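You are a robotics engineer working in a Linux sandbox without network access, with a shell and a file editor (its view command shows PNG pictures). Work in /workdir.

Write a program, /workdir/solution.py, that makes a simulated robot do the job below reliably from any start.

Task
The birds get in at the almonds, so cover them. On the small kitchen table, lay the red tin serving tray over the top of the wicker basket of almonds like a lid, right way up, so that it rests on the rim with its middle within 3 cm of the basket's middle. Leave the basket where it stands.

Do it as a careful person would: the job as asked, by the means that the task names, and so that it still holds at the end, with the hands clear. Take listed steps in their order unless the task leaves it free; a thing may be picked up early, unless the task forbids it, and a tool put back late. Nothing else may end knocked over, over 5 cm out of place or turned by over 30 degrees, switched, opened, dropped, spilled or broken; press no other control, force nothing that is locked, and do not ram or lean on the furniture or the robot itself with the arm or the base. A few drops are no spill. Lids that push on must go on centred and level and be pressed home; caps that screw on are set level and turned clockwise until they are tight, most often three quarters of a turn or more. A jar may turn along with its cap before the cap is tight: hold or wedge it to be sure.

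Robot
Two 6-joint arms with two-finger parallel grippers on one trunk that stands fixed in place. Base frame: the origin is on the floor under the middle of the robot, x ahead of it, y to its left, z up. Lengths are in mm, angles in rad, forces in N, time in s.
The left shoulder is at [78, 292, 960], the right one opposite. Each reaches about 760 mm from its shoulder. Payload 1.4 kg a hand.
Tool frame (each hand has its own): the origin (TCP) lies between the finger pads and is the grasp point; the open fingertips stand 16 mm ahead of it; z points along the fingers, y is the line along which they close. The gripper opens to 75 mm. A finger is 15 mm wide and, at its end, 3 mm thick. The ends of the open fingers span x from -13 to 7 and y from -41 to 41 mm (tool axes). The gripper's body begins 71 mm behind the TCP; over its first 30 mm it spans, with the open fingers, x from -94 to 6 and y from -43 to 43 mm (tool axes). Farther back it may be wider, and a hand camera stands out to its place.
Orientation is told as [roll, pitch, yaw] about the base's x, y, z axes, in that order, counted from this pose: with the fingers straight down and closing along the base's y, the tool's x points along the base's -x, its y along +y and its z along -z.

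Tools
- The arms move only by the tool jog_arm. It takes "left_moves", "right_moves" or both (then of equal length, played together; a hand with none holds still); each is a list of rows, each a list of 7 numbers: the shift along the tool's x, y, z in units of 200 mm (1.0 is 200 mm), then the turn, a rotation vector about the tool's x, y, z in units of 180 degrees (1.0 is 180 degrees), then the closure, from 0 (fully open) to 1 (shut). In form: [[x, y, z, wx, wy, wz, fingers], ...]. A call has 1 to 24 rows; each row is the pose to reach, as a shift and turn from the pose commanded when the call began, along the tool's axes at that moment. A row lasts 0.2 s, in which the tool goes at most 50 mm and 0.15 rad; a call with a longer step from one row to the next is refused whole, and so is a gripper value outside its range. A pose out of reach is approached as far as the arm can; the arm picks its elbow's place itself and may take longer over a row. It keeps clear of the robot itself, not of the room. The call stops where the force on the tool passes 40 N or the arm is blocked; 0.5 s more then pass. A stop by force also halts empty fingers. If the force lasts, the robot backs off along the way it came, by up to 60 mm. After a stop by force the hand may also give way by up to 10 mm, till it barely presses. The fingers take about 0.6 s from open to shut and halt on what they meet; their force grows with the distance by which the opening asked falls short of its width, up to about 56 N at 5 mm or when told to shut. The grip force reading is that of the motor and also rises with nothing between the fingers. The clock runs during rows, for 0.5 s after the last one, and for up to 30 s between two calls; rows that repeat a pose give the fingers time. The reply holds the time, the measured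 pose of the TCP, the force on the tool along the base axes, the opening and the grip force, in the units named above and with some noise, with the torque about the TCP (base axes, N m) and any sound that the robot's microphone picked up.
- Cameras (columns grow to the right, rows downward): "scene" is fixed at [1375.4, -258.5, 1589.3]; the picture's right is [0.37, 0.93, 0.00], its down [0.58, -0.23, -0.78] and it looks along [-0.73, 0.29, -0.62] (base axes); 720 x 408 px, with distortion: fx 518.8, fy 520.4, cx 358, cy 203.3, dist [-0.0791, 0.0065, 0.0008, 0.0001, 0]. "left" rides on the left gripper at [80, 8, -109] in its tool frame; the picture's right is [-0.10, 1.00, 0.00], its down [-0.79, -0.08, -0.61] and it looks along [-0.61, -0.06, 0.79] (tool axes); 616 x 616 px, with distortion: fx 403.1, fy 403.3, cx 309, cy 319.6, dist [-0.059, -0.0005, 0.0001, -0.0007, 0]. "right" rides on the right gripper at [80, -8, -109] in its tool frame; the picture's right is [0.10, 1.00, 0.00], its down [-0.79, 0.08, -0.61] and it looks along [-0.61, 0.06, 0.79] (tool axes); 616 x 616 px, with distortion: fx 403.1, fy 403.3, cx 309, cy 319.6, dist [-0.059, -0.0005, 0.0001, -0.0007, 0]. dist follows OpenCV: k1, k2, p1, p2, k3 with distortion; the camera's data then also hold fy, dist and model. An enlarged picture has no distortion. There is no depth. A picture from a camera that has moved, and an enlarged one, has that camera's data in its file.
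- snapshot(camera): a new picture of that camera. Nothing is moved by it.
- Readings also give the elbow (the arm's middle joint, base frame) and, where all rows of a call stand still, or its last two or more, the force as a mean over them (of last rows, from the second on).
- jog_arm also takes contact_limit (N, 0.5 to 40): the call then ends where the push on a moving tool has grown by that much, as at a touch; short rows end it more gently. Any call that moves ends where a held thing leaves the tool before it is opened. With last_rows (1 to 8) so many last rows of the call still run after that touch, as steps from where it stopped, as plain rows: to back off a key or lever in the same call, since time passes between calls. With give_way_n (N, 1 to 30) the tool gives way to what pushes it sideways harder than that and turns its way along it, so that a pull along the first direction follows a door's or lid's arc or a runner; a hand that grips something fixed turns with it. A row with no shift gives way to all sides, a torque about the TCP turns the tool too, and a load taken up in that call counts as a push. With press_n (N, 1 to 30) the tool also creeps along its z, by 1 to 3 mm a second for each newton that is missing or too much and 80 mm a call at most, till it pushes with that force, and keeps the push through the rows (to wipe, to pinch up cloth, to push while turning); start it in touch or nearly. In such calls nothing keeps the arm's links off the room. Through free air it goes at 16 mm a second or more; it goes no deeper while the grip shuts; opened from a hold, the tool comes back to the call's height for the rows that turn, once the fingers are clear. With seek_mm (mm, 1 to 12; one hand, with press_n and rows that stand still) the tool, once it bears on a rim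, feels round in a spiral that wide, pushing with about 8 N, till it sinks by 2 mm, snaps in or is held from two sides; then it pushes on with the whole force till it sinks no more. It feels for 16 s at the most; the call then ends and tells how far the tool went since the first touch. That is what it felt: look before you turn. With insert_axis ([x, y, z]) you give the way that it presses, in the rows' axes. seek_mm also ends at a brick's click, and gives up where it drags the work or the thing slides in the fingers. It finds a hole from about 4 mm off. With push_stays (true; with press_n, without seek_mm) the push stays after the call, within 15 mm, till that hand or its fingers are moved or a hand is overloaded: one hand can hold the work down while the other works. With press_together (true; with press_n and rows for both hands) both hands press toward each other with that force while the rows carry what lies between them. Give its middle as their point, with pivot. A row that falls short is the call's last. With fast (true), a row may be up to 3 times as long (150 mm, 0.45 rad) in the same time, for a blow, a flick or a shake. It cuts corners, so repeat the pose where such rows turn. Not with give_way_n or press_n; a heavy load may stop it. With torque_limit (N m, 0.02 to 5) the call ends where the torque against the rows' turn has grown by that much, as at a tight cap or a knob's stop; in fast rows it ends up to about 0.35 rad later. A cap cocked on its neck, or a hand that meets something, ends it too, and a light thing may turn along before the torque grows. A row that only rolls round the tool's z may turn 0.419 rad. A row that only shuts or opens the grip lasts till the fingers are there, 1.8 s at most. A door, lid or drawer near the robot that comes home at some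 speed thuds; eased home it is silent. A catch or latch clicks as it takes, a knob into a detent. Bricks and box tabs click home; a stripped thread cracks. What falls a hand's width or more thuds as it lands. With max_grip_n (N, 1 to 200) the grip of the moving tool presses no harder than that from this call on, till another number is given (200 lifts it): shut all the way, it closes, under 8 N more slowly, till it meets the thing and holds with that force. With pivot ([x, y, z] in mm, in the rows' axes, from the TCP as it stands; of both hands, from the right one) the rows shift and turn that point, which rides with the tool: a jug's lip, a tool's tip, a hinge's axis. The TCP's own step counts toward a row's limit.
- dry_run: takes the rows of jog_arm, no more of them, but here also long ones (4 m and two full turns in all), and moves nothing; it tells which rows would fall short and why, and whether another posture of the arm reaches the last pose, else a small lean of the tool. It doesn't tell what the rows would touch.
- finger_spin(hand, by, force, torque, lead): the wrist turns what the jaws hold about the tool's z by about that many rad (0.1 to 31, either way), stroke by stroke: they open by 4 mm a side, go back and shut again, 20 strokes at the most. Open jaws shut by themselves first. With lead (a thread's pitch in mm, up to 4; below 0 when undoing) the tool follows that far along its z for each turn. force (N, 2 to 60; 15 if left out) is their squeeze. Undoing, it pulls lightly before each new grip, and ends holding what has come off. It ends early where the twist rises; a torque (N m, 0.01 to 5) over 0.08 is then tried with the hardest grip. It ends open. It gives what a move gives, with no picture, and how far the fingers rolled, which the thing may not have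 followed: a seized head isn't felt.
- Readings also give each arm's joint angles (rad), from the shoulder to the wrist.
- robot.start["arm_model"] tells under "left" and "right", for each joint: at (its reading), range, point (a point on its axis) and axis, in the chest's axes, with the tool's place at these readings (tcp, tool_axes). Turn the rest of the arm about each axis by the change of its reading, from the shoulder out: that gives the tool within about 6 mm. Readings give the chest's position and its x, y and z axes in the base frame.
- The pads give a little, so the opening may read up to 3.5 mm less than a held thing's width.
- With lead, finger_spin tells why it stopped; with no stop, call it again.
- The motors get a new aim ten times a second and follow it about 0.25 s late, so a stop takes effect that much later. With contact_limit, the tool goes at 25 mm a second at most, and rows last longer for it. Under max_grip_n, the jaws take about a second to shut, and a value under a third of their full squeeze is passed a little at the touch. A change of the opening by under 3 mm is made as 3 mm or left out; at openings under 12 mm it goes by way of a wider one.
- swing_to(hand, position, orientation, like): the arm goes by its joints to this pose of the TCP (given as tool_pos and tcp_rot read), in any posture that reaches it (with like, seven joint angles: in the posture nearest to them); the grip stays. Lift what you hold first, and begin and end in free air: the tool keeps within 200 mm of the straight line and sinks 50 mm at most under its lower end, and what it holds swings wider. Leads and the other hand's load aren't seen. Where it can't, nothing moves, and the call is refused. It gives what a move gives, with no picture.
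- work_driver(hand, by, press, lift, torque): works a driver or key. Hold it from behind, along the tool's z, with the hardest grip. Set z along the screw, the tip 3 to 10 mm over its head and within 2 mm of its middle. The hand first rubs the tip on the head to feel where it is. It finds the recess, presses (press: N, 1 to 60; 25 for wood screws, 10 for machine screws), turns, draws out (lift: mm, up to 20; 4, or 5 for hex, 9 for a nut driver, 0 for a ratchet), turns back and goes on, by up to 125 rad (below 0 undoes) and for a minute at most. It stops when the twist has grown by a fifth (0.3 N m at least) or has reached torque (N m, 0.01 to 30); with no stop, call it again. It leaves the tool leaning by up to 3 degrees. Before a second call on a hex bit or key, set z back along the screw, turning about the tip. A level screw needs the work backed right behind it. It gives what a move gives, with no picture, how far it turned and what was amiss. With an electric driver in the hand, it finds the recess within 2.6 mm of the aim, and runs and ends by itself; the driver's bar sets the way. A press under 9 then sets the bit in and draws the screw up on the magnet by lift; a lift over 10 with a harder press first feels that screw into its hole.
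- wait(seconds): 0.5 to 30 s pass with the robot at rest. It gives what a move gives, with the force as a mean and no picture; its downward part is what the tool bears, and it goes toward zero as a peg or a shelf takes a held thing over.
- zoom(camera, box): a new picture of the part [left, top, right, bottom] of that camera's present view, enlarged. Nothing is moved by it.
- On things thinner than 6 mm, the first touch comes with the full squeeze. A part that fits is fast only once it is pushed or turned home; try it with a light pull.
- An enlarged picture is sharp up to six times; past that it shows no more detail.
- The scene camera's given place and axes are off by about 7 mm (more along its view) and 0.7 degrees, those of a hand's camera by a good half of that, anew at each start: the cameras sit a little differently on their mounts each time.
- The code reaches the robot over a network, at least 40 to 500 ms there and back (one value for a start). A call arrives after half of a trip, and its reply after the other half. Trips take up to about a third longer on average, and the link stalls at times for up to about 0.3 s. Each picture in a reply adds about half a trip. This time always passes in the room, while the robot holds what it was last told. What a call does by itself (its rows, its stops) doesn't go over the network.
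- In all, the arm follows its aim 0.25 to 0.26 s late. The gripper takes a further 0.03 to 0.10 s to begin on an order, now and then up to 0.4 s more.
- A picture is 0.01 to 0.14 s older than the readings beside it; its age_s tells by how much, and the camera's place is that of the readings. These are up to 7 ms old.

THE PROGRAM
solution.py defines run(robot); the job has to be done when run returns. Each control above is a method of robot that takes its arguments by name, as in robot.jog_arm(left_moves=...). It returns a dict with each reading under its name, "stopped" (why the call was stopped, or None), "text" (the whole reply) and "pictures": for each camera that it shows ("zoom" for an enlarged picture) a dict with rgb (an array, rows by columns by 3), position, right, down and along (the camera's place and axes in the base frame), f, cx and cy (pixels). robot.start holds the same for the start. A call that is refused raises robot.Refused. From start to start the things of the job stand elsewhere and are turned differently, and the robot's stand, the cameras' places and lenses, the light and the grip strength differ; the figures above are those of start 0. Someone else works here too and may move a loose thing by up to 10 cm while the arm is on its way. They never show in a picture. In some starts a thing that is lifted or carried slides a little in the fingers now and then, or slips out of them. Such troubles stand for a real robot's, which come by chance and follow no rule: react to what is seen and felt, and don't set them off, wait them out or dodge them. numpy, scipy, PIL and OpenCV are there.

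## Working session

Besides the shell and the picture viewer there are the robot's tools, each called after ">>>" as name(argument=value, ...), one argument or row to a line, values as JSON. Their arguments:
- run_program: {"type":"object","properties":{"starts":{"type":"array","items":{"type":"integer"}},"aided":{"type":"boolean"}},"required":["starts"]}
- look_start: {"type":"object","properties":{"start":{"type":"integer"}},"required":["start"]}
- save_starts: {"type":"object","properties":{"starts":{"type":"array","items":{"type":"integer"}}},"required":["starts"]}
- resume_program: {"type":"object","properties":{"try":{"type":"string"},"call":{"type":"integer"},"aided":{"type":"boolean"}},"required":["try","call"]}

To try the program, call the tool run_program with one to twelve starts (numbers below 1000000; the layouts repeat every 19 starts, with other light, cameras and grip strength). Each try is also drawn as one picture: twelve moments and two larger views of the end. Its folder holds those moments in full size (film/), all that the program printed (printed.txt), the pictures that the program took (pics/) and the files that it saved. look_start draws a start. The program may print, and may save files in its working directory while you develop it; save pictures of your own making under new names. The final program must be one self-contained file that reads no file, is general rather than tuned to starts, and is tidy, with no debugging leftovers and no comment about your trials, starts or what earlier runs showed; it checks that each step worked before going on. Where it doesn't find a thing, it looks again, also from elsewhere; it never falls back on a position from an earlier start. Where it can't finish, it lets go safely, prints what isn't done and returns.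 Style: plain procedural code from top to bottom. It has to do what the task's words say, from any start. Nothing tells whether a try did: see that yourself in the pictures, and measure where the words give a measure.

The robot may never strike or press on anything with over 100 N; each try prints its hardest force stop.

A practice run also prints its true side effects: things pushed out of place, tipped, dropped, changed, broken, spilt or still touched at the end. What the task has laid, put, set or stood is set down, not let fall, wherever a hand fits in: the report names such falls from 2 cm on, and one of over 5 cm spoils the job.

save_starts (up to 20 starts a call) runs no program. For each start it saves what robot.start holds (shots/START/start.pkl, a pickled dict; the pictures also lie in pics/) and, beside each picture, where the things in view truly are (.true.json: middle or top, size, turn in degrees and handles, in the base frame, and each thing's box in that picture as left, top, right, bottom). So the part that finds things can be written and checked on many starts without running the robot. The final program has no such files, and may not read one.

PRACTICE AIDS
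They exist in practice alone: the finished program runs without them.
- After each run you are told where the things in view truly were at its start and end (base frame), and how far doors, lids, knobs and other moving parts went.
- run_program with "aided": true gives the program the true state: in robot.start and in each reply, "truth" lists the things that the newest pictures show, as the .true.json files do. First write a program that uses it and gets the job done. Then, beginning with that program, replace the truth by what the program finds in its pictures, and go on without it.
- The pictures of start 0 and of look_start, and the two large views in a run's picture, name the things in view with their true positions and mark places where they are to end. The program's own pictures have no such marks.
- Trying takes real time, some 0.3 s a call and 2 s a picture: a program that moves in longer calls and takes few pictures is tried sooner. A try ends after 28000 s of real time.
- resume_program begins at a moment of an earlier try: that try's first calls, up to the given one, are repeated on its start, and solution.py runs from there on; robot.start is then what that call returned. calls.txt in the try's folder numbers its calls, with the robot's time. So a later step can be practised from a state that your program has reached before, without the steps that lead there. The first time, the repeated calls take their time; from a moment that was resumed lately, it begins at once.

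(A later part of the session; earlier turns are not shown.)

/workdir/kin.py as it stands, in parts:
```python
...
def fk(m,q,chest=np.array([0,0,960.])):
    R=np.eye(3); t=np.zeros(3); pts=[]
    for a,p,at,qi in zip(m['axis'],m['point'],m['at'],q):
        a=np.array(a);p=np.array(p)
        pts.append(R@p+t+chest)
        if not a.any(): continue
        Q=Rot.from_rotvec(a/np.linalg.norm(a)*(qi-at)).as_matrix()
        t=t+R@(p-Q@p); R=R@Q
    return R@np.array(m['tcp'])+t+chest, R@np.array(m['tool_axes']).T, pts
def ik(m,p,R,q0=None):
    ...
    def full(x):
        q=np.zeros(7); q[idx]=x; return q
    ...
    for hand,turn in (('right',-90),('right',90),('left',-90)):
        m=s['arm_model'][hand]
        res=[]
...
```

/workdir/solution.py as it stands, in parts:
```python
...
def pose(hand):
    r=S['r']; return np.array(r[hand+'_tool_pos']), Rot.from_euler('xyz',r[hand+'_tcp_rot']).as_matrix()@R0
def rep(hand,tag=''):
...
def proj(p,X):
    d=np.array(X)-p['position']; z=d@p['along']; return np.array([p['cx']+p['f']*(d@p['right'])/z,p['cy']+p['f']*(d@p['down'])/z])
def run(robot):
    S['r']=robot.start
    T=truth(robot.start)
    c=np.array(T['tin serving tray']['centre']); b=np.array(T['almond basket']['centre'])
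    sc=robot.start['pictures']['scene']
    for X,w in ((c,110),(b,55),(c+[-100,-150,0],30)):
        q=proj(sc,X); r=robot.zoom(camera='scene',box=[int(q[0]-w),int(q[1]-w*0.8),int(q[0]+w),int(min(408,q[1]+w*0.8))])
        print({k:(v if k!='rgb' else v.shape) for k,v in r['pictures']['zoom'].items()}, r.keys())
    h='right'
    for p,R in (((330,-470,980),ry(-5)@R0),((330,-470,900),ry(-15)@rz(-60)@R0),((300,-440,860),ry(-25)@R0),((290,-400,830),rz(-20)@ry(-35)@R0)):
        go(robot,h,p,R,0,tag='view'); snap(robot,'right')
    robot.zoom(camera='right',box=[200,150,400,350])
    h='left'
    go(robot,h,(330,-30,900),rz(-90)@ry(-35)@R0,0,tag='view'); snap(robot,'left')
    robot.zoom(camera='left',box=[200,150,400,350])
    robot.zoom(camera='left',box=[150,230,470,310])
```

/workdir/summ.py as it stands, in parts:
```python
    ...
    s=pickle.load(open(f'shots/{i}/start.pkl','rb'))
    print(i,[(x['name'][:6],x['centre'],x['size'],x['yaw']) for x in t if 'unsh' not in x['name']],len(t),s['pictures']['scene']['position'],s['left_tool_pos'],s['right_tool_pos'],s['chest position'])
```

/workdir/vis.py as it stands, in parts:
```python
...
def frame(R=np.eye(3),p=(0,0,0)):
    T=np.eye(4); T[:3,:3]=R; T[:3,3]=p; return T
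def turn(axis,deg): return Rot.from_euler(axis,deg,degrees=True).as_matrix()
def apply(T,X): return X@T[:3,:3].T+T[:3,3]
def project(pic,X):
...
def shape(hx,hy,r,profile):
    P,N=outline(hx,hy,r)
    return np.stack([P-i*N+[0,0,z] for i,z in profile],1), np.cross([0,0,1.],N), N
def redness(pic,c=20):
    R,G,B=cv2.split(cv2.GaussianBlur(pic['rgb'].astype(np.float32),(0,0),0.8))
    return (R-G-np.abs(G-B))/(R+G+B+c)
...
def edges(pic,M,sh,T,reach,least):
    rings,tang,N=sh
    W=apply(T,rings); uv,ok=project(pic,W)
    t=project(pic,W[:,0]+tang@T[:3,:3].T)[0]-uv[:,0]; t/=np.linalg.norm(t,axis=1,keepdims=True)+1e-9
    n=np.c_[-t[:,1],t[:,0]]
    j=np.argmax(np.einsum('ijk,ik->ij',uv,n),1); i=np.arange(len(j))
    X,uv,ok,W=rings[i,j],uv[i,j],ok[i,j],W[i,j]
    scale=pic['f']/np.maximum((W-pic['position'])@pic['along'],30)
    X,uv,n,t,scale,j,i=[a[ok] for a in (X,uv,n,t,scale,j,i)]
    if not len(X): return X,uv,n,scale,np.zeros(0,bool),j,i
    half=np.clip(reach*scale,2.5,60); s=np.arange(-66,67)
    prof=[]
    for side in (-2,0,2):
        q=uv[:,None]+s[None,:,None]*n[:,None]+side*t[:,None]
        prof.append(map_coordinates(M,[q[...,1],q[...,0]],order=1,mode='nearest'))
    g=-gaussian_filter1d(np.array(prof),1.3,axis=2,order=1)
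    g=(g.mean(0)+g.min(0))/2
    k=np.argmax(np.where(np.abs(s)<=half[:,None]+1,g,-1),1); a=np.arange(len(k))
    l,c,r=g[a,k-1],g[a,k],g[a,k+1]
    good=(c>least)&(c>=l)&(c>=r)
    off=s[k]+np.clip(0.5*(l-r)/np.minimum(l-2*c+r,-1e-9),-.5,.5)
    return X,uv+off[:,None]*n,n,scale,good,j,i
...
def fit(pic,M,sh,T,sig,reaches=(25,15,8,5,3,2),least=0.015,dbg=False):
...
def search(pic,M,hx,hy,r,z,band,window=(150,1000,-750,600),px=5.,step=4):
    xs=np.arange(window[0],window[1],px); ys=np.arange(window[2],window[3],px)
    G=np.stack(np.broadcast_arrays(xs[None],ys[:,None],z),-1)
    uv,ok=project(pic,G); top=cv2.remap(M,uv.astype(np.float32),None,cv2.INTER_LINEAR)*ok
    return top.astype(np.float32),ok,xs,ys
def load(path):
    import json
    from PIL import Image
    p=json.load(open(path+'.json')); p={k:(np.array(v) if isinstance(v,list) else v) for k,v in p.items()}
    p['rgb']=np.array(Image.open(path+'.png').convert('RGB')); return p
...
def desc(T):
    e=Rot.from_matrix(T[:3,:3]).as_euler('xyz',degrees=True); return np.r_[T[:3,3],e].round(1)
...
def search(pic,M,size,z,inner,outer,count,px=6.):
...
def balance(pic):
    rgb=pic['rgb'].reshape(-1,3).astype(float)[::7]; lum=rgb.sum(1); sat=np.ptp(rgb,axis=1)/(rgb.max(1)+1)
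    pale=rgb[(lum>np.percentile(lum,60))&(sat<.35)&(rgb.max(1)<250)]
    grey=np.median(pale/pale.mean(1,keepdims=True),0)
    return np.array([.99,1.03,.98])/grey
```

View /workdir/m.png

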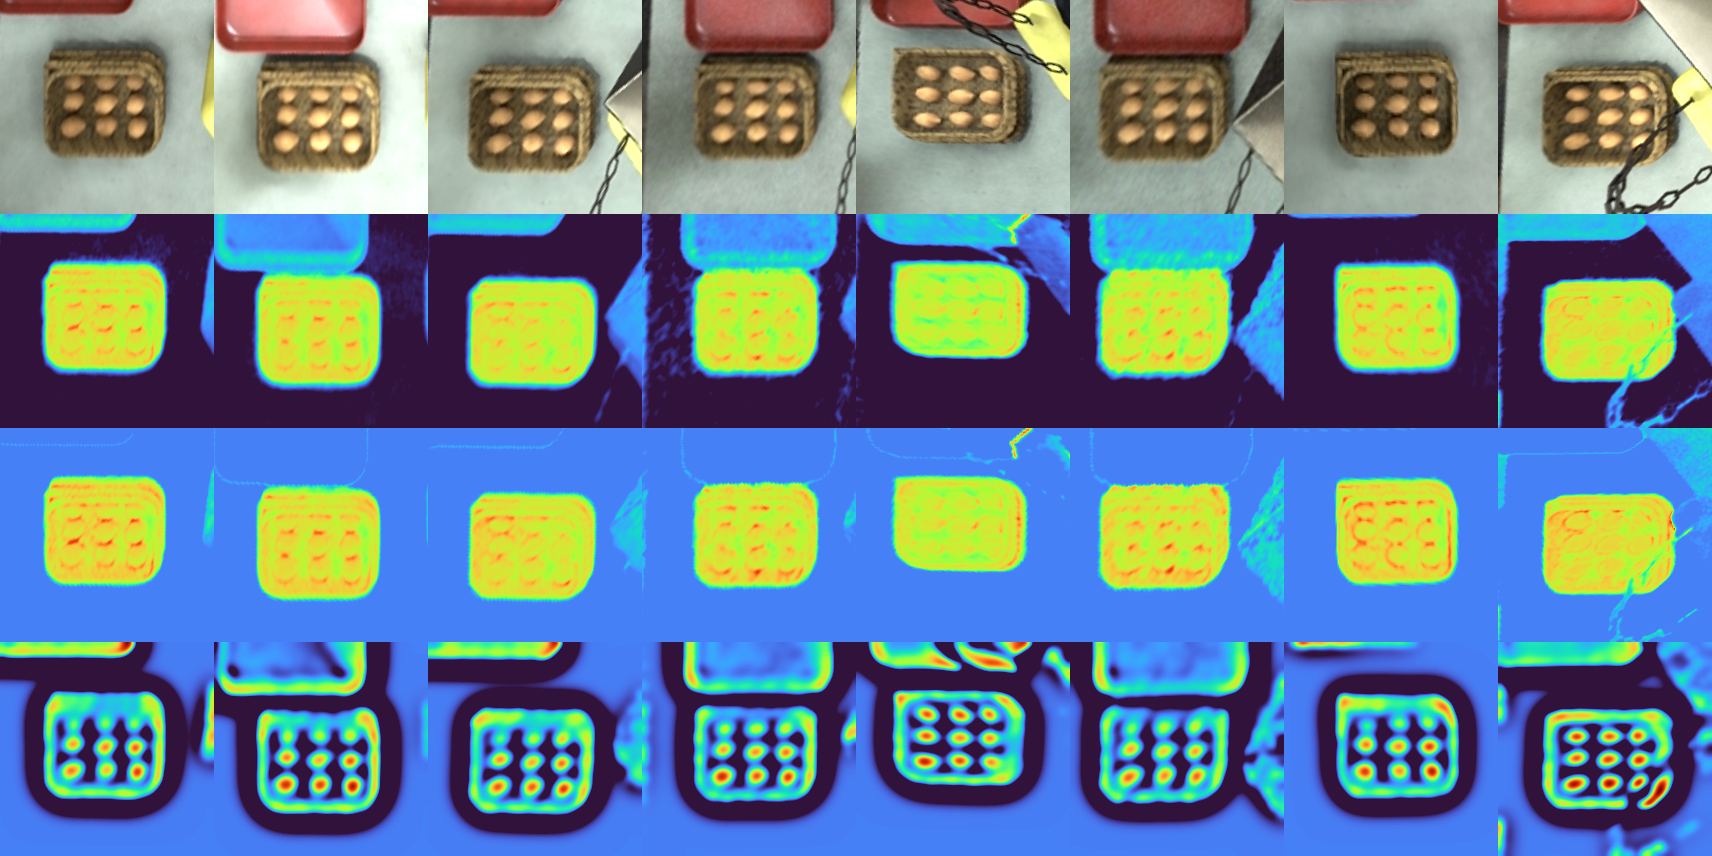

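```bash
cd /workdir; cat >> vis.py <<'E'
def wickerness(pic):
    R,G,B=cv2.split(cv2.GaussianBlur(pic['rgb'].astype(np.float32),(0,0),0.8))
    return np.clip(np.minimum(np.minimum(G-B,4*(R-G)),3*(G-B)-1.5*(R-G))/(R+G+B+20),0,.14)
def almonds(pic,T):
    g=np.arange(-120,121,2.)
    uv,ok=project(pic,apply(T,np.stack(np.broadcast_arrays(g[None],g[:,None],18.),-1)))
    R,G,B=cv2.split(cv2.remap(pic['rgb'].astype(np.float32),uv.astype(np.float32),None,cv2.INTER_LINEAR))
    a=np.maximum(np.minimum(R-B,3*(R-G)),0)*ok; a=a.astype(np.float32)
    fine,wide=cv2.GaussianBlur(a,(0,0),3),cv2.GaussianBlur(a,(0,0),8)
    d=(fine-wide)/(wide+10)
    return int(((d>.15)&(d==cv2.dilate(d,np.ones((9,9))))&(np.abs(g[None])<65)&(np.abs(g[:,None])<48)).sum())
E
cat > t6.py <<'E'
from vis import *
import json,time,sys
np.set_printoptions(precision=1,suppress=True,linewidth=200)
sh=shape(109,159,28,[(0,21.5),(2,2)]); bs=shape(86,66,28,[(2,28),(0,23),(3,4)])
E=[];B=[];D=[]
for i in range(59):
    p=load(f'shots/{i}/pics/000_scene'); th=json.load(open(f'shots/{i}/pics/000_scene.true.json'))['things']
    g=balance(p); p['rgb']=p['rgb']*g
    M=wickerness(p); b=search(p,M,(85,70,28),778,50,25,3); os=[]
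    for s,T in b:
        T[2,3]=760; o=[fit(p,M,bs,T@frame(turn('z',a)),(15,15,.1,.01,.01,8),reaches=(25,15,10,6,4),least=.008) for a in (0,90)]
        o=[(int((np.abs(x['r'])<3).sum()),x['T']) for x in o if x]
        if o: n,T=max(o,key=lambda x:x[0]); os.append((n,almonds(p,T),T,min(x[0] for x in o)))
    ob=max(os,key=lambda x:x[0]*min(x[1],6))
    flat=fit(p,redness(p),sh,frame(turn('z',th[0]['yaw']-90),[*th[0]['centre'][:2],760]),(30,30,.1,.01,.01,5))
    et=flat['T'][:2,3]-th[0]['centre'][:2]; eb=ob[2][:2,3]-th[1]['centre'][:2]; E.append(eb-et); B.append((desc(ob[2])[5]-th[1]['yaw']+90)%180-90)
    D.append((p,M,ob[2]))
    if i%6==0 or np.linalg.norm(eb-et)>9 or ob is not os[0] or ob[0]<75 or ob[1]<7: print(i,np.array([x[0] for x in b])*100,[(x[0],x[3],x[1]) for x in os],eb-et,round(B[-1],1))
print(np.mean(E,0),np.std(E,0),np.abs(E).max(0),np.mean(B),np.std(B))
for a in ((85,65,28,3),(86,66,28,3),(86,66,24,3),(86,66,32,3),(86,66,28,0),(86,66,28,6),(85,65,28,0),(87,67,28,3),(84,64,26,0)):
    bs=shape(*a[:3],[(2,28),(0,23),(a[3],4)]); print(a,np.mean([np.minimum(np.abs(fit(p,M,bs,T,(15,15,.1,.01,.01,8),reaches=(6,6),least=.008)['r']),3).mean() for p,M,T in D]).round(2))
E
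python3 t6.py
```

```text
0 [9.1 7.  3.8] [(93, 48, 9), (45, 44, 1), (15, 10, 3)] [-0.3 -1.8] 0.2
5 [9.8 6.1 5.7] [(62, 42, 9), (39, 26, 1), (30, 23, 1)] [ 3.6 -4.8] -0.5
6 [8.7 5.3 4.3] [(82, 28, 9), (40, 34, 2), (32, 14, 1)] [-8.4  4.3] -1.7
12 [9.6 5.7 5.1] [(103, 45, 9), (37, 34, 0), (29, 22, 0)] [ 2.8 -3.4] 0.2
15 [9.7 7.  4.3] [(53, 45, 9), (48, 44, 1), (31, 24, 1)] [-4.5  1.5] -0.4
16 [9.6 5.7 5. ] [(58, 23, 9), (32, 31, 3), (45, 29, 0)] [-4.3  4.8] -1.7
17 [7.9 6.9 5.2] [(53, 29, 9), (44, 40, 1), (50, 34, 3)] [-13.1   8.6] -0.2
18 [9.  3.1 3. ] [(69, 27, 9), (28, 28, 7), (19, 19, 6)] [-6.   7.2] 0.1
20 [7.9 7.1 4. ] [(55, 40, 9), (35, 24, 3), (49, 42, 2)] [1.3 9.5] 0.3
21 [9.  6.  4.4] [(50, 47, 9), (27, 26, 1), (31, 28, 1)] [ 0.6 -2.2] -2.4
24 [8.8 3.7 3.3] [(57, 41, 9), (24, 18, 4), (17, 17, 8)] [ 3.9 -6.8] -0.1
26 [9.4 3.3 3.2] [(71, 21, 9), (21, 21, 5), (33, 29, 0)] [1.6 5.2] -1.4
30 [9.  4.7 4. ] [(58, 41, 9), (34, 25, 0), (34, 34, 1)] [ 3.9 -2.2] 0.0
32 [8.4 5.2 5. ] [(59, 49, 9), (41, 26, 0), (33, 21, 1)] [-3.3  3.5] 0.1
33 [8.1 7.3 5.1] [(54, 49, 9), (44, 29, 0), (27, 26, 0)] [-7.2  1.5] 0.5
36 [8.8 5.6 5.5] [(54, 47, 9), (35, 33, 0), (28, 28, 1)] [-4.5  8.4] -0.2
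37 [8.  7.  4.6] [(74, 49, 9), (49, 38, 1), (28, 19, 2)] [-3.7  4.6] -1.2
39 [9.1 7.9 7.5] [(44, 25, 1), (84, 44, 9), (51, 49, 0)] [ 0.9 -0.7] 0.3
40 [9.  4.1 3.5] [(56, 39, 9), (27, 25, 1), (21, 20, 1)] [ 0.6 -3.4] 0.2
42 [8.9 3.2 3.2] [(88, 16, 9), (31, 24, 0), (28, 28, 4)] [-1.7  3.4] 1.6
45 [9.5 7.1 6.2] [(90, 46, 9), (38, 28, 0), (19, 11, 1)] [  9.5 -12.5] 1.3
48 [8.5 5.4 4.9] [(55, 53, 9), (37, 23, 0), (40, 35, 0)] [-4.5 -0.3] 0.3
49 [9.2 3.1 3.1] [(67, 21, 9), (27, 27, 8), (22, 22, 5)] [-3.4  0.1] -1.5
52 [9.4 5.  4.7] [(56, 41, 9), (27, 21, 0), (25, 25, 1)] [ 3.7 -2.7] 0.0
54 [9.8 5.4 5.2] [(94, 47, 9), (34, 33, 2), (36, 34, 0)] [ 4.  -5.8] 0.3
56 [9.8 3.9 3.4] [(59, 21, 9), (32, 29, 0), (23, 23, 8)] [-8.8 -1. ] 0.6
57 [8.5 5.4 5. ] [(57, 48, 9), (41, 39, 0), (41, 31, 0)] [-7.  -0.8] 0.0
58 [9.  3.8 3. ] [(59, 47, 9), (17, 17, 8), (21, 21, 5)] [-3.1  7.7] 0.6
[-0.7 -0.5] [4.3 4.3] [13.1 12.5] -0.11186440677966189 0.7582506060759059
(85, 65, 28, 3) 1.31
(86, 66, 28, 3) 1.27
(86, 66, 24, 3) 1.35
(86, 66, 32, 3) 1.24
(86, 66, 28, 0) 1.22
(86, 66, 28, 6) 1.35
(85, 65, 28, 0) 1.21
(87, 67, 28, 3) 1.26
(84, 64, 26, 0) 1.31
```

```bash
cd /workdir; cat > t8.py <<'E'
from vis import *
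import json
from scipy.optimize import minimize
np.set_printoptions(precision=1,suppress=True,linewidth=200)
D=[]
for i in range(59):
    p=load(f'shots/{i}/pics/000_scene'); th=json.load(open(f'shots/{i}/pics/000_scene.true.json'))['things']
    p['rgb']=p['rgb']*balance(p); D.append((p,wickerness(p),frame(turn('z',th[1]['yaw']),[*th[1]['centre'][:2],760])))
bs=shape(85,65,28,[(2,28),(0,23),(1,3)])
rr={0:[],1:[],2:[]}; tiles=[]; per=np.zeros((len(bs[0]),2)); Z=[]
for k,(p,M,T) in enumerate(D):
    o=fit(p,M,bs,T,(15,15,.1,.01,.01,8),reaches=(25,25,20,15),least=.008)
    for j in rr: rr[j]+=list(o['r'][o['j']==j])
    per[o['i'],0]+=o['r']; per[o['i'],1]+=1; Z.append(np.median(o['r']))
    if k in (5,15,17,21,45,48,57,33):
        c=project(p,T[:3,3][None])[0][0]; x0,y0=int(c[0])-70,int(c[1])-62
        im=cv2.resize(np.clip(p['rgb'][y0:y0+110,x0:x0+140]*1.5,0,255).astype(np.uint8),None,fx=3,fy=3,interpolation=cv2.INTER_CUBIC)
        for j,col in ((0,(0,255,255)),(2,(0,0,255))):
            for u in project(p,apply(o['T'],bs[0][:,j]))[0]: cv2.circle(im,(int((u[0]-x0+.5)*3),int((u[1]-y0+.5)*3)),1,col,-1)
        for u in o['q']: cv2.circle(im,(int((u[0]-x0+.5)*3),int((u[1]-y0+.5)*3)),1,(255,0,255),-1)
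        tiles.append(im)
print({j:(len(v),np.median(v),np.std(v)) for j,v in rr.items()}); print(per[:,0]/per[:,1]); print(np.array(Z))
cv2.imwrite('m.png',np.vstack([np.hstack(tiles[:4]),np.hstack(tiles[4:])])[...,::-1])
E
python3 t8.py
```

```text
{0: (2559, np.float64(-0.28625020315582594), np.float64(1.3713875375243778)), 1: (836, np.float64(-3.357319139516388), np.float64(3.154643653160465)), 2: (2736, np.float64(-1.403088522403383), np.float64(3.05758313948154))}
[-3.1 -3.6 -3.8 -3.7 -3.8 -3.7 -3.7 -3.5 -3.4 -3.4 -3.  -3.  -2.9 -2.7 -2.  -1.5 -1.  -0.5 -0.2 -0.  -0.  -0.3 -0.7 -1.  -1.1 -1.1 -1.1 -1.1 -1.1 -1.2 -1.2 -1.1 -1.1 -1.1 -1.1 -1.2 -1.2 -1.2 -1.1
 -1.1 -1.1 -1.  -0.9 -0.6 -0.   0.5  1.   1.3  1.1  1.   0.7  0.2 -0.5 -0.9 -1.  -1.1 -1.2 -1.3 -1.3 -1.2 -1.2 -1.1 -1.1 -1.2 -1.3 -1.3 -1.5 -2.8 -5.8 -7.6 -6.4 -4.  -2.2 -1.4 -1.5 -1.4 -1.3 -1.4
 -1.5 -1.6 -1.5 -1.3 -1.3 -1.3 -1.3 -1.3 -1.3 -1.3 -1.3 -1.4 -1.5 -1.5 -1.5 -1.4 -1.4 -1.3 -0.7 -0.4 -0.1 -0.1 -0.5 -1.  -1.6 -2.4]
[ 0.1  0.1 -1.   0.6 -0.6 -1.2  0.2  0.6 -1.1 -0.4 -0.5 -0.6 -0.1 -0.6 -0.5 -4.5 -2.1 -3.4 -1.6 -0.1 -3.2 -2.4  0.2 -1.1 -2.9 -0.2 -1.5 -0.3  0.2  0.5 -2.4 -0.9 -1.3 -3.3  0.8  0.  -4.1 -0.7  0.1
 -0.6 -1.8 -0.4 -1.6  0.1  0.1  1.7 -1.2 -0.5 -1.4 -1.5 -0.2 -1.5 -2.4 -0.3  0.1 -0.1 -2.1 -1.5 -0.9]
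```

View /workdir/m.png

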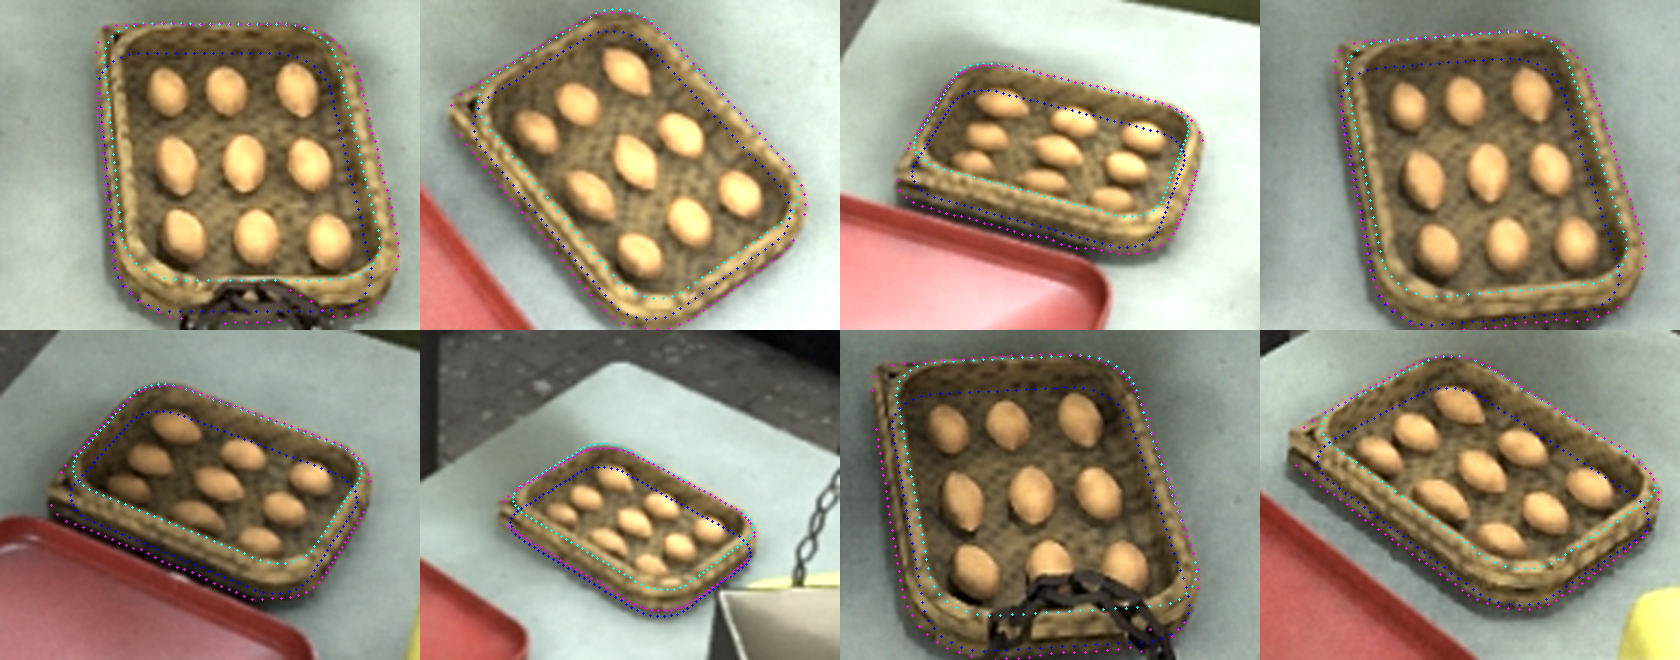

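```bash
cd /workdir; cat > core.py <<'E'
"""Lay the red serving tray over the basket of almonds like a lid.

Poses are 4x4 matrices in the base frame, lengths in mm, angles in degrees.
The tray's own frame lies in the middle of its underside, with x across it, away
from the robot, and y along it.
"""
from types import SimpleNamespace

import cv2
import numpy as np
from scipy.ndimage import gaussian_filter1d, map_coordinates
from scipy.spatial.transform import Rotation

HANDS = ("left", "right")
TABLE_Z = 760.0
RIM_Z = TABLE_Z + 30.0
TRAY_SIZE = (109.0, 159.0, 28.0)        # half width, half length, corner radius
BASKET_SIZE = (87.5, 67.5, 28.0)
WALL_X = -107.5                         # middle of the tray's near wall
WALL_HEIGHT = 21.5
TIP = 16.0                              # fingertips ahead of the TCP
OPEN = 75.0
FINGERS_DOWN = np.diag([-1.0, 1.0, -1.0])
CAMERA_AT = {"left": (80.0, 8.0, -109.0), "right": (80.0, -8.0, -109.0)}
FINGER_OUTLINE = np.array([[5.9, 45.3, -12.0], [6.1, 40.5, 15.1], [6.1, 37.5, 15.1],
                           [-4.9, 37.5, 15.1], [-18.0, 37.5, 0.0]])


# ---------------------------------------------------------------- geometry

def turn(axis, degrees):
    return Rotation.from_euler(axis, degrees, degrees=True).as_matrix()


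def frame(rotation=np.eye(3), position=(0, 0, 0)):
    pose = np.eye(4)
    pose[:3, :3], pose[:3, 3] = rotation, position
    return pose


def shift(x=0.0, y=0.0, z=0.0):
    return frame(position=(x, y, z))


def apply(pose, points):
    return np.asarray(points, float) @ pose[:3, :3].T + pose[:3, 3]


def rotation_vector(rotation):
    return Rotation.from_matrix(rotation).as_rotvec()


def yaw_of(pose):
    return np.degrees(np.arctan2(pose[1, 0], pose[0, 0]))


def tilt_of(pose):
    return np.degrees(np.arccos(min(1.0, pose[2, 2])))


def levelled(pose, z):
    return frame(turn("z", yaw_of(pose)), (pose[0, 3], pose[1, 3], z))


def gap(a, b):
    """Distance and angle between two poses."""
    return (np.linalg.norm(a[:3, 3] - b[:3, 3]),
            np.degrees(np.linalg.norm(rotation_vector(a[:3, :3] @ b[:3, :3].T))))


def rounded_box(size, profile):
    """Stations round a rounded box: their points (one per inset and height) and tangents."""
    half_x, half_y, radius = size
    points, normals = [], []
    for quarter in range(4):
        a, b = (half_y, half_x) if quarter % 2 else (half_x, half_y)
        along = np.arange(radius - b + 2.5, b - radius, 5.0)
        angle = (np.arange(8) + 0.5) / 8 * np.pi / 2
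        arc = np.c_[np.cos(angle), np.sin(angle), np.zeros(8)]
        side = np.c_[np.full(len(along), a), along, np.zeros(len(along))]
        spin = turn("z", 90 * quarter).T
        points.append(np.r_[side, [a - radius, b - radius, 0] + radius * arc] @ spin)
        normals.append(np.r_[np.tile([1.0, 0, 0], (len(along), 1)), arc] @ spin)
    points, normals = np.vstack(points), np.vstack(normals)
    rings = np.stack([points - inset * normals + [0, 0, z] for inset, z in profile], 1)
    return rings, np.cross([0, 0, 1.0], normals)


TRAY = rounded_box(TRAY_SIZE, [(0, WALL_HEIGHT), (2, 2)])
BASKET = rounded_box(BASKET_SIZE, [(2, 28), (0, 24), (1.5, 3)])


# ---------------------------------------------------------------- pictures

def camera_pose(picture):
    axes = np.c_[picture["right"], picture["down"], picture["along"]]
    return frame(Rotation.from_matrix(axes).as_matrix(), picture["position"])


def make_view(picture, pose, gains):
    """A picture with its colour cast removed and the camera's best known pose."""
    return SimpleNamespace(rgb=(picture["rgb"] * gains).astype(np.float32), pose=pose,
                           f=picture["f"], fy=picture.get("fy", picture["f"]),
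                           cx=picture["cx"], cy=picture["cy"],
                           dist=picture.get("dist", np.zeros(5)))


def colour_gains(picture):
    """Gains that make the room's pale surfaces a neutral, slightly green grey."""
    rgb = picture["rgb"].reshape(-1, 3)[::7].astype(float)
    light = rgb.sum(1)
    pale = rgb[(light > np.percentile(light, 60)) & (rgb.max(1) < 250)
               & (np.ptp(rgb, axis=1) < 0.35 * rgb.max(1))]
    if len(pale) < 200:
        return np.ones(3)
    grey = np.median(pale / pale.mean(1, keepdims=True), 0)
    return np.clip(np.array([0.99, 1.03, 0.98]) / grey, 0.85, 1.15)


def project(view, points):
    """Pixels of these points, and whether they are in the picture."""
    local = (points - view.pose[:3, 3]) @ view.pose[:3, :3]
    depth = np.maximum(local[..., 2], 1.0)
    x, y = local[..., 0] / depth, local[..., 1] / depth
    r2 = np.minimum(x * x + y * y, 2.0)
    k1, k2, p1, p2, k3 = view.dist
    radial = 1 + r2 * (k1 + r2 * (k2 + r2 * k3))
    u = view.cx + view.f * (x * radial + 2 * p1 * x * y + p2 * (r2 + 2 * x * x))
    v = view.cy + view.fy * (y * radial + 2 * p2 * x * y + p1 * (r2 + 2 * y * y))
    rows, columns = view.rgb.shape[:2]
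    inside = (depth > 30) & (r2 < 2) & (u > 2) & (u < columns - 3) & (v > 2) & (v < rows - 3)
    return np.stack([u, v], -1), inside


def sample(image, pixels):
    return cv2.remap(image, pixels.astype(np.float32), None, cv2.INTER_LINEAR)


def redness(view):
    r, g, b = cv2.split(cv2.GaussianBlur(view.rgb, (0, 0), 0.8))
    return (r - g - np.abs(g - b)) / (r + g + b + 20)


def wickerness(view):
    r, g, b = cv2.split(cv2.GaussianBlur(view.rgb, (0, 0), 0.8))
    straw = np.minimum(np.minimum(g - b, 4 * (r - g)), 3 * (g - b) - 1.5 * (r - g))
    return np.clip(straw / (r + g + b + 20), 0, 0.14)


def search(view, colour, size, height, band, count):
    """Likeliest poses of a level rounded box of this colour, found in a view from above."""
    cell = 6.0
    xs, ys = np.arange(50, 1100, cell), np.arange(-850, 750, cell)
    pixels, inside = project(view, np.stack(np.broadcast_arrays(xs[None], ys[:, None], height), -1))
    above = sample(cv2.GaussianBlur(colour, (0, 0), 1.0), pixels) * inside
    half_x, half_y, radius = size
    reach = int((np.hypot(half_x, half_y) + 22) / cell)
    grid = np.arange(-reach, reach + 1) * cell
    yaws, scores = np.arange(-90, 90, 4.0), []
    for yaw in np.radians(yaws):
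        a = np.abs(grid[None] * np.cos(yaw) + grid[:, None] * np.sin(yaw)) - half_x + radius
        b = np.abs(grid[:, None] * np.cos(yaw) - grid[None] * np.sin(yaw)) - half_y + radius
        outside = np.hypot(np.maximum(a, 0), np.maximum(b, 0)) + np.minimum(np.maximum(a, b), 0) - radius
        inner, outer = (outside < 0) & (outside > -band), (outside > 3) & (outside < 22)
        kernel = (inner / inner.sum() - outer / outer.sum()).astype(np.float32)
        scores.append(cv2.filter2D(above, -1, kernel, borderType=cv2.BORDER_CONSTANT))
    scores = np.array(scores)
    best, poses = scores.max(0), []
    for _ in range(count):
        i, j = np.unravel_index(np.argmax(best), best.shape)
        poses.append(frame(turn("z", yaws[np.argmax(scores[:, i, j])]), (xs[j], ys[i], height)))
        best[np.hypot(xs[None] - xs[j], ys[:, None] - ys[i]) < 70] = -1
    return poses


def find_edges(view, colour, shape, pose, reach):
    """Where the colour ends, within reach (mm) of each point of the shape's silhouette."""
    rings, tangents = shape
    pixels, inside = project(view, apply(pose, rings))
    tangent = project(view, apply(pose, rings[:, 0] + tangents))[0] - pixels[:, 0]
    tangent /= np.linalg.norm(tangent, axis=1, keepdims=True) + 1e-9
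    normal = np.c_[-tangent[:, 1], tangent[:, 0]]
    each = np.arange(len(rings))
    ring = np.argmax(np.einsum("ijk,ik->ij", pixels, normal), 1)
    points, pixels, inside = rings[each, ring], pixels[each, ring], inside[each, ring]
    scale = view.f / np.maximum((apply(pose, points) - view.pose[:3, 3]) @ view.pose[:3, 2], 30)
    steps = np.arange(-66, 67)
    lines = (pixels[:, None] + steps[:, None] * normal[:, None]
             + np.array([-2, 0, 2])[:, None, None, None] * tangent[:, None])
    profile = map_coordinates(colour, [lines[..., 1], lines[..., 0]], order=1, mode="nearest")
    drop = -gaussian_filter1d(profile, 1.3, axis=2, order=1)
    drop = (drop.mean(0) + drop.min(0)) / 2
    near = np.abs(steps) <= np.clip(reach * scale, 2.5, 60)[:, None] + 1
    peak = np.argmax(np.where(near, drop, -1), 1)
    before, at, after = drop[each, peak - 1], drop[each, peak], drop[each, peak + 1]
    bend = np.minimum(before - 2 * at + after, -1e-9)
    offset = steps[peak] + np.clip(0.5 * (before - after) / bend, -0.5, 0.5)
    good = inside & (at > 0.04 * np.percentile(colour[::4, ::4], 99.5)) & (at >= before) & (at >= after)
    return (points[good], (pixels + offset[:, None] * normal)[good], normal[good],
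            scale[good], ring[good])


def fit_outline(view, colour, shape, guess, doubt, reaches):
    """Refine a pose on the silhouette; doubt is the guess's error (3 x mm, 3 x degrees).

    Gives the pose and the share of the whole outline that bears it out.
    """
    def moved(change):
        spin = Rotation.from_rotvec(np.radians(change[3:])).as_matrix()
        return frame(spin @ guess[:3, :3], guess[:3, 3] + change[:3])

    def misses(change):
        return np.sum((project(view, apply(moved(change), points))[0] - pixels) * normal, 1) / scale

    prior, change = np.array(doubt, float) ** -2, np.zeros(6)
    for reach in reaches:
        points, pixels, normal, scale, ring = find_edges(view, colour, shape, moved(change), reach)
        if len(points) < 15:
            return guess, 0.0
        noise = 2 * np.hypot(0.5 / scale, np.where(ring == 0, 0.5, 1.2))
        slack = max(reach / 5, 0.8)
        for _ in range(5):
            miss = misses(change)
            slope = np.stack([(misses(change + step) - miss) / 0.01 for step in 0.01 * np.eye(6)], 1)
            weight = (1 + (miss / slack) ** 2) ** -1.5 / noise ** 2
            change -= np.linalg.solve(slope.T @ (slope * weight[:, None]) + np.diag(prior),
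                                      slope.T @ (weight * miss) + prior * change)
    agree = np.abs(misses(change)) < np.maximum(1.5 * slack + 0.3, 1 / scale)
    return moved(change), agree.sum() / len(shape[0])


def facing_away(pose):
    """The same tray or basket, with its x axis pointing away from the robot."""
    return pose if pose[:2, 0] @ pose[:2, 3] > 0 else pose @ frame(turn("z", 180))


def find_tray(view, expected=None):
    """The tray's pose and how much of its outline was seen, wherever it lies."""
    colour = redness(view)
    guesses = [] if expected is None else [expected]
    for height in (TABLE_Z, RIM_Z):
        found = search(view, np.clip(colour, 0, 0.3), TRAY_SIZE, height + 15, 15, 1)[0]
        guesses.append(levelled(found, height))
    fits = [fit_outline(view, colour, TRAY, guess, (30, 30, 25, 6, 6, 6), (35, 25, 15, 8, 5, 3, 2))
            for guess in guesses]
    pose, seen = max(fits, key=lambda fit: fit[1])
    return facing_away(pose), seen


def count_almonds(view, basket):
    grid = np.arange(-120, 121, 2.0)
    pixels, inside = project(view, apply(basket, np.stack(np.broadcast_arrays(grid[None], grid[:, None], 18.0), -1)))
    r, g, b = cv2.split(sample(view.rgb, pixels))
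    orange = np.maximum(np.minimum(r - b, 3 * (r - g)), 0) * inside
    fine, wide = cv2.GaussianBlur(orange, (0, 0), 3), cv2.GaussianBlur(orange, (0, 0), 8)
    blob = (fine - wide) / (wide + 10)
    peaks = (blob > 0.15) & (blob == cv2.dilate(blob, np.ones((9, 9))))
    return int((peaks & (np.abs(grid[None]) < 65) & (np.abs(grid[:, None]) < 48)).sum())


def find_basket(view):
    """The pose of the wicker outline that has almonds in it, or None."""
    colour, best, best_seen = wickerness(view), None, 0.5
    for found in search(view, colour, (85, 70, 28), TABLE_Z + 18, 50, 3):
        for quarter in (0, 90):
            guess = levelled(found, TABLE_Z) @ frame(turn("z", quarter))
            pose, seen = fit_outline(view, colour, BASKET, guess, (15, 15, 0.1, 0.01, 0.01, 8), (25, 25, 18, 12))
            if seen > best_seen and count_almonds(view, pose) >= 5:
                best, best_seen = facing_away(pose), seen
    return best


def locate_camera_on_hand(pictures, mount):
    """Correct a hand camera's mount so that the open fingers lie where its pictures show them."""
    starts, steps = FINGER_OUTLINE[:-1], np.diff(FINGER_OUTLINE, axis=0)
    counts = (16, 5, 10, 10)
    points = np.vstack([a + (np.arange(n)[:, None] + 0.5) / n * d for a, d, n in zip(starts, steps, counts)])
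    tangents = np.repeat(steps, counts, axis=0)
    points, tangents = np.r_[points, points * [1, -1, 1]], np.r_[tangents, tangents * [1, -1, 1]]
    view = make_view(pictures[0], mount, 1.0)
    tangent = project(view, points + 0.01 * tangents)[0] - project(view, points)[0]
    tangent /= np.linalg.norm(tangent, axis=1, keepdims=True)
    logs = [cv2.GaussianBlur(np.log(p["rgb"].astype(np.float32) + 12), (0, 0), 1.2) for p in pictures]
    slopes = [(cv2.Sobel(log, -1, 1, 0), cv2.Sobel(log, -1, 0, 1)) for log in logs]
    offset = np.zeros(3)
    for span, step in (((13, 13, 18), (1, 1, 2)), ((1.5, 1.5, 3), (0.25, 0.25, 0.5))):
        grid = np.meshgrid(*[np.arange(-s, s + 0.01, d) for s, d in zip(span, step)])
        offsets = offset + np.stack(grid, -1).reshape(-1, 3) @ mount[:3, :3].T
        pixels = project(view, points[None] - offsets[:, None])[0]
        score = sum(np.sqrt(np.abs(sample(dx, pixels) * tangent[:, 1:] - sample(dy, pixels) * tangent[:, :1])
                            .mean(-1)).mean(1) for dx, dy in slopes)
        offset = offsets[np.argmax(score)]
    return shift(*offset) @ mount


# ---------------------------------------------------------------- arms

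def read_pose(readings, hand):
    rotation = Rotation.from_euler("xyz", readings[hand + "_tcp_rot"]).as_matrix()
    return frame(rotation @ FINGERS_DOWN, readings[hand + "_tool_pos"])


def hand_pose(job, hand):
    """Where the hand truly is: its reading, corrected by what the cameras last showed."""
    read, error = read_pose(job.readings, hand), job.arms[hand].error
    return frame(error[:3, :3] @ read[:3, :3], read[:3, 3] + error[:3, 3])


def as_read(job, hand, pose):
    """What the readings will say when the hand truly is at this pose."""
    error = job.arms[hand].error
    return frame(error[:3, :3].T @ pose[:3, :3], pose[:3, 3] - error[:3, 3])


def learn_hand_pose(job, hand, pose):
    read = read_pose(job.readings, hand)
    job.arms[hand].error = frame(pose[:3, :3] @ read[:3, :3].T, pose[:3, 3] - read[:3, 3])


def solve_joints(job, hand, pose):
    """Joint angles that give this read pose, or None."""
    arm = job.arms[hand]
    target = np.linalg.inv(job.chest) @ pose
    change = np.zeros(6)
    home, wanted = arm.tool[:2, 3] - arm.points[0, :2], target[:2, 3] - arm.points[0, :2]
    change[0] = arm.axes[0, 2] * (np.arctan2(wanted[1], wanted[0]) - np.arctan2(home[1], home[0]))
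    for _ in range(25):
        spins = Rotation.from_rotvec(arm.axes * change[:, None]).as_matrix()
        link, axes, points = np.eye(4), [], []
        for axis, point, spin in zip(arm.axes, arm.points, spins):
            axes.append(link[:3, :3] @ axis)
            points.append(apply(link, point))
            link = link @ frame(spin, point - spin @ point)
        tool = link @ arm.tool
        miss = np.r_[target[:3, 3] - tool[:3, 3], 200 * rotation_vector(target[:3, :3] @ tool[:3, :3].T)]
        if np.linalg.norm(miss) < 0.5:
            return arm.at + change
        slope = np.c_[np.cross(axes, tool[:3, 3] - np.array(points)), 200 * np.array(axes)].T
        step = np.linalg.solve(slope.T @ slope + 20 * np.eye(6), slope.T @ miss)
        change += step / max(1.0, np.abs(step).max() / 0.5)
        change[2] = max(change[2], 0.35 - arm.at[2])
    return None


def reaches(job, hand, pose, elbow=0.6):
    """Whether the arm gets there with its elbow still bent and no joint at its end."""
    joints = solve_joints(job, hand, as_read(job, hand, pose))
    limits = job.arms[hand].limits
    return (joints is not None and joints[2] > elbow
            and bool(np.all((joints > limits[:, 0] + 0.08) & (joints < limits[:, 1] - 0.08))))


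def jog(job, hand, rows, **options):
    job.readings = job.robot.jog_arm(**{hand + "_moves": rows}, **options)
    return job.readings["stopped"]


def move(job, hand, pose, stride=30.0, **options):
    """Go straight to a true pose, stride mm a row. Gives the reason for a stop, if any."""
    while True:
        step = np.linalg.inv(read_pose(job.readings, hand)) @ as_read(job, hand, pose)
        spin = rotation_vector(step[:3, :3])
        count = int(max(1, np.linalg.norm(step[:3, 3]) / stride + 1, np.linalg.norm(spin) / (0.004 * stride) + 1))
        shares = np.arange(1, min(count, 23) + 1) / count
        rows = [[*(step[:3, 3] * s / 200), *(spin * s / np.pi), job.arms[hand].closure] for s in shares]
        stopped = jog(job, hand, rows + rows[-1:], **options)
        if stopped or count <= 23 or gap(hand_pose(job, hand), pose)[0] > np.linalg.norm(step[:3, 3]) - 10:
            return stopped


def settle(job, hand, pose, within=2.5, stride=30.0):
    """Go to a pose and make up for the arm's trailing."""
    for _ in range(3):
        stopped = move(job, hand, pose, stride)
        distance, angle = gap(hand_pose(job, hand), pose)
        if stopped or (distance < within and angle < 0.5 * within):
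            break
    return stopped


def set_fingers(job, hand, opening, **options):
    job.arms[hand].closure = 1 - opening / OPEN
    jog(job, hand, [[0, 0, 0, 0, 0, 0, job.arms[hand].closure]] * 3, **options)


def begin(robot):
    start, arms = robot.start, {}
    for hand in HANDS:
        model, picture = start["arm_model"][hand], start["pictures"][hand]
        used = [i for i, axis in enumerate(model["axis"]) if np.any(axis)]
        mount = np.linalg.inv(read_pose(start, hand)) @ camera_pose(picture)
        mount[:3, 3] = CAMERA_AT[hand]
        arms[hand] = SimpleNamespace(
            at=np.array(model["at"])[used], limits=np.array(model["range"])[used],
            axes=np.array(model["axis"])[used], points=np.array(model["point"])[used],
            tool=frame(np.array(model["tool_axes"]).T, model["tcp"]),
            error=np.eye(4), closure=0.0, mount=mount, finger_pictures=[picture],
            gains=colour_gains(picture))
    scene = start["pictures"]["scene"]
    return SimpleNamespace(robot=robot, readings=start, arms=arms,
                           chest=frame(np.array(start["chest axes"]).T, start["chest position"]),
                           scene_pose=camera_pose(scene), scene_gains=colour_gains(scene), scene_box=None)


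# ---------------------------------------------------------------- looking

def scene_view(job):
    if job.scene_box is None:
        picture = job.robot.snapshot(camera="scene")["pictures"]["scene"]
    else:
        picture = job.robot.zoom(camera="scene", box=job.scene_box)["pictures"]["zoom"]
    return make_view(picture, job.scene_pose, job.scene_gains)


def hand_view(job, hand, calibrate=False):
    arm = job.arms[hand]
    picture = job.robot.snapshot(camera=hand)["pictures"][hand]
    if calibrate and len(arm.finger_pictures) < 3:
        arm.finger_pictures.append(picture)
        arm.mount = locate_camera_on_hand(arm.finger_pictures, arm.mount)
    return make_view(picture, hand_pose(job, hand) @ arm.mount, arm.gains)


def grip_on_wall(along, lean_out, lean_along, opening):
    """The hand's pose, in the tray's frame, with the near wall between its fingers."""
    rotation = turn("y", -lean_out) @ turn("x", -lean_along) @ turn("z", -90) @ FINGERS_DOWN
    height = max(5.0, 2 + opening / 2 * np.sin(np.radians(lean_out))) + 5.5 * abs(np.sin(np.radians(lean_along)))
    return frame(rotation, (WALL_X, along, height)) @ shift(z=-TIP)
E
cat > spy.py <<'E'


# ======== dev only
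np.set_printoptions(precision=1,suppress=True,linewidth=220)
def desc(T):
    L=levelled(T,0)[:3,:3].T@T[:3,:3]; e=Rotation.from_matrix(L).as_euler('xyz',degrees=True)
    return '[%.1f %.1f %.1f | r%.1f p%.1f y%.1f]'%(*T[:3,3],e[0],e[1],yaw_of(T))
class Spy:
    def __init__(s,r): s.r=r; s.start=r.start; s.Refused=r.Refused; s.n=0; s.tr=None; s.truth(r.start)
    def truth(s,r):
        t=r.get('truth')
        if not t: return
        if isinstance(t,dict): t=t.get('things',t)
        for x in t:
            k=x['name'][:3]
            if k in('tin','alm','yel'):
                v=(x['centre'],x['yaw'],x['tilt'],x['foot_top_z'])
                if s.__dict__.get(k)!=v: print('      TRUE',k,*v); s.__dict__[k]=v
    def __getattr__(s,name):
        f=getattr(s.r,name)
        def g(**kw):
            r=f(**kw); s.n+=1
            if name=='jog_arm':
                for h in HANDS:
                    if h+'_moves' in kw:
                        ex=[l[-150:] for l in r['text'].split('\n') if not l.startswith(('t:','left_','right_','chest')) and 'joints allow' not in l]
                        print('   #%d t%.1f'%(s.n,r['t']),h[0],len(kw[h+'_moves']),r[h+'_tool_pos'],np.degrees(r[h+'_tcp_rot']),'F',r[h+'_contact_force'],'o',r[h+'_opening'],r[h+'_grasp_force'],'q',np.array(r[h+'_joint angles'])[[3,4,6]]*57.3,ex or '')
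            s.truth(r); return r
        return g
E
cat > exp.py <<'E'

def grasp(job,hand,tray,K,viewK):
    set_fingers(job,hand,OPEN)
    move(job,hand,tray@viewK)
    tray,seen=find_tray(scene_view(job),tray); print('scene',desc(tray),seen)
    app,seen=find_tray(hand_view(job,hand,True),tray); print('hand',desc(app),seen,job.arms[hand].mount[:3,3])
    learn_hand_pose(job,hand,tray@np.linalg.inv(app)@hand_pose(job,hand)); print('err',desc(job.arms[hand].error))
    K=K(tray)
    job.arms[hand].closure=1-32/OPEN
    for k in range(3):
        settle(job,hand,tray@K@shift(z=-35))
        new,seen=find_tray(scene_view(job),tray); print('scene',desc(new),seen)
        if gap(new,tray)[0]<8: break
        tray=new
    v=hand_view(job,hand); app,seen=fit_outline(v,redness(v),TRAY,tray,(6,6,2,.7,.7,1.5),(20,12,8,5,3,2)); print('hand',desc(app),seen)
    learn_hand_pose(job,hand,tray@np.linalg.inv(app)@hand_pose(job,hand)); print('err',desc(job.arms[hand].error))
    settle(job,hand,tray@K@shift(z=-30))
    for k in range(3):
        move(job,hand,tray@K,5,contact_limit=10)
        print('tip',apply(np.linalg.inv(tray)@hand_pose(job,hand),[0,0,TIP]))
        if apply(np.linalg.inv(tray@K),hand_pose(job,hand)[:3,3])[2]>-2.5: break
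    v=hand_view(job,hand); app,seen=fit_outline(v,redness(v),TRAY,tray,(6,6,2,.7,.7,1.5),(20,12,8,5,3,2)); print('hand',desc(app),seen,apply(np.linalg.inv(app)@hand_pose(job,hand),[0,0,TIP]))
    return tray,K
def track(job,hand,guess,doubt=(10,10,10,4,4,3)):
    v=scene_view(job); T,seen=fit_outline(v,redness(v),TRAY,guess,doubt,(30,20,12,8,5,3,2))
    v=hand_view(job,hand); A,s2=fit_outline(v,redness(v),TRAY,guess,(4,4,3,4,4,3),(20,12,8,5,3,2))
    print('TRACK',desc(T),round(seen,2),'in hand',desc(np.linalg.inv(hand_pose(job,hand)@frame(FINGERS_DOWN@turn('z',90)))@A),round(s2,2),'tip',apply(np.linalg.inv(T)@hand_pose(job,hand),[0,0,TIP]))
    return T
def setup(robot):
    job=begin(Spy(robot))
    v=make_view(robot.start['pictures']['scene'],job.scene_pose,job.scene_gains)
    tray,seen=find_tray(v); basket=find_basket(v); print(desc(tray),seen,desc(basket))
    pts=np.vstack([apply(T,[[x,y,z] for x in(-190,190) for y in(-200,200) for z in(0,70)]) for T in(tray,basket)])
    uv=project(v,pts)[0]; job.scene_box=[int(max(0,uv[:,0].min())),int(max(0,uv[:,1].min())),int(min(720,uv[:,0].max())),int(min(408,uv[:,1].max()))]
    v=scene_view(job); tray,seen=find_tray(v,tray); print(job.scene_box,v.f,desc(tray),seen)
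    job.scene_pose=levelled(tray,TABLE_Z)@np.linalg.inv(tray)@job.scene_pose; v.pose=job.scene_pose
    tray=levelled(tray,TABLE_Z); basket=find_basket(v); print(desc(basket))
    return job,tray,basket
E
cat > e1.py <<'E'
def run(robot):
    job,tray,basket=setup(robot); hand='left'
    move(job,'right',frame(turn('z',0)@FINGERS_DOWN,(300,-250,1000)))
    def K(tray):
        for s in range(0,131,10):
            k=grip_on_wall(s,0,25,32)
            if reaches(job,hand,tray@k): break
        print('s',s); return k
    viewK=shift(20,60,0)@frame(turn('z',25)@turn('x',-10)@turn('z',-90)@FINGERS_DOWN,(WALL_X,K(tray)[1,3]+30,140))
    print(reaches(job,hand,tray@viewK))
    tray,k=grasp(job,hand,tray,K,viewK)
    set_fingers(job,hand,0,max_grip_n=35)
    T=track(job,hand,tray)
    for z,xy in ((780,tray),(803,tray),(803,tray),(803,None),(803,basket),(803,basket),(788,basket)):
        G=np.linalg.inv(hand_pose(job,hand))@T
        goal=levelled(xy if xy is not None else shift(*(basket[:3,3]-tray[:3,3])/2)@tray,z)
        move(job,hand,goal@np.linalg.inv(G),10)
        T=track(job,hand,hand_pose(job,hand)@G)
    set_fingers(job,hand,30)
    move(job,hand,hand_pose(job,hand)@shift(z=-60),10)
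    print('end',desc(find_tray(scene_view(job),T)[0]))
E
cat core.py spy.py exp.py e1.py > solution.py; cat > t9.py <<'E'
from solution import *
import pickle,json,time
E=[]
for i in range(0,59):
    s=pickle.load(open(f'shots/{i}/start.pkl','rb')); job=begin(SimpleNamespace(start=s)); th=json.load(open(f'shots/{i}/pics/000_scene.true.json'))['things']
    v=make_view(s['pictures']['scene'],job.scene_pose,job.scene_gains); t0=time.time()
    T,seen=find_tray(v); t1=time.time(); v.pose=levelled(T,TABLE_Z)@np.linalg.inv(T)@v.pose; B=find_basket(v); t2=time.time()
    E.append(np.r_[(B[:2,3]-th[1]['centre'][:2])-(T[:2,3]-th[0]['centre'][:2]),yaw_of(B)-th[1]['yaw'],seen*100,T[:2,3]-th[0]['centre'][:2],tilt_of(T)])
E=np.array(E); print(E.mean(0),E.std(0),E.min(0),E.max(0),t1-t0,t2-t1)
t0=time.time(); print(locate_camera_on_hand([s['pictures']['left']],job.arms['left'].mount)[:3,3],time.time()-t0)
for hand in HANDS:
  for sx in (0,40,80):
    t0=time.time(); print(hand,sx,solve_joints(job,hand,T@grip_on_wall(sx,0,25*(hand=='left'),32)),time.time()-t0)
E
python3 t9.py
```

```text
[ 3.3 -1.  -0.4 89.9 -1.6 -2.1  1.2] [4.1 3.  0.9 8.2 8.4 9.3 0.7] [ -2.8  -8.6  -2.1  71.  -20.5 -35.6   0.1] [ 16.9   5.8   1.5 100.   21.   12.    4.3] 0.5197265148162842 0.3873412609100342
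[  79.9    5.7 -108.6] 0.3696749210357666
left 0 None 0.010572671890258789
left 40 None 0.009827613830566406
left 80 None 0.008254766464233398
right 0 [-0.7  0.5  2.   0.6  1.6  0.9] 0.001657247543334961
right 40 [-0.6  0.5  2.1  0.6  1.6  1. ] 0.0016171932220458984
right 80 [-0.5  0.4  2.2  0.5  1.6  1.1] 0.0016603469848632812
```

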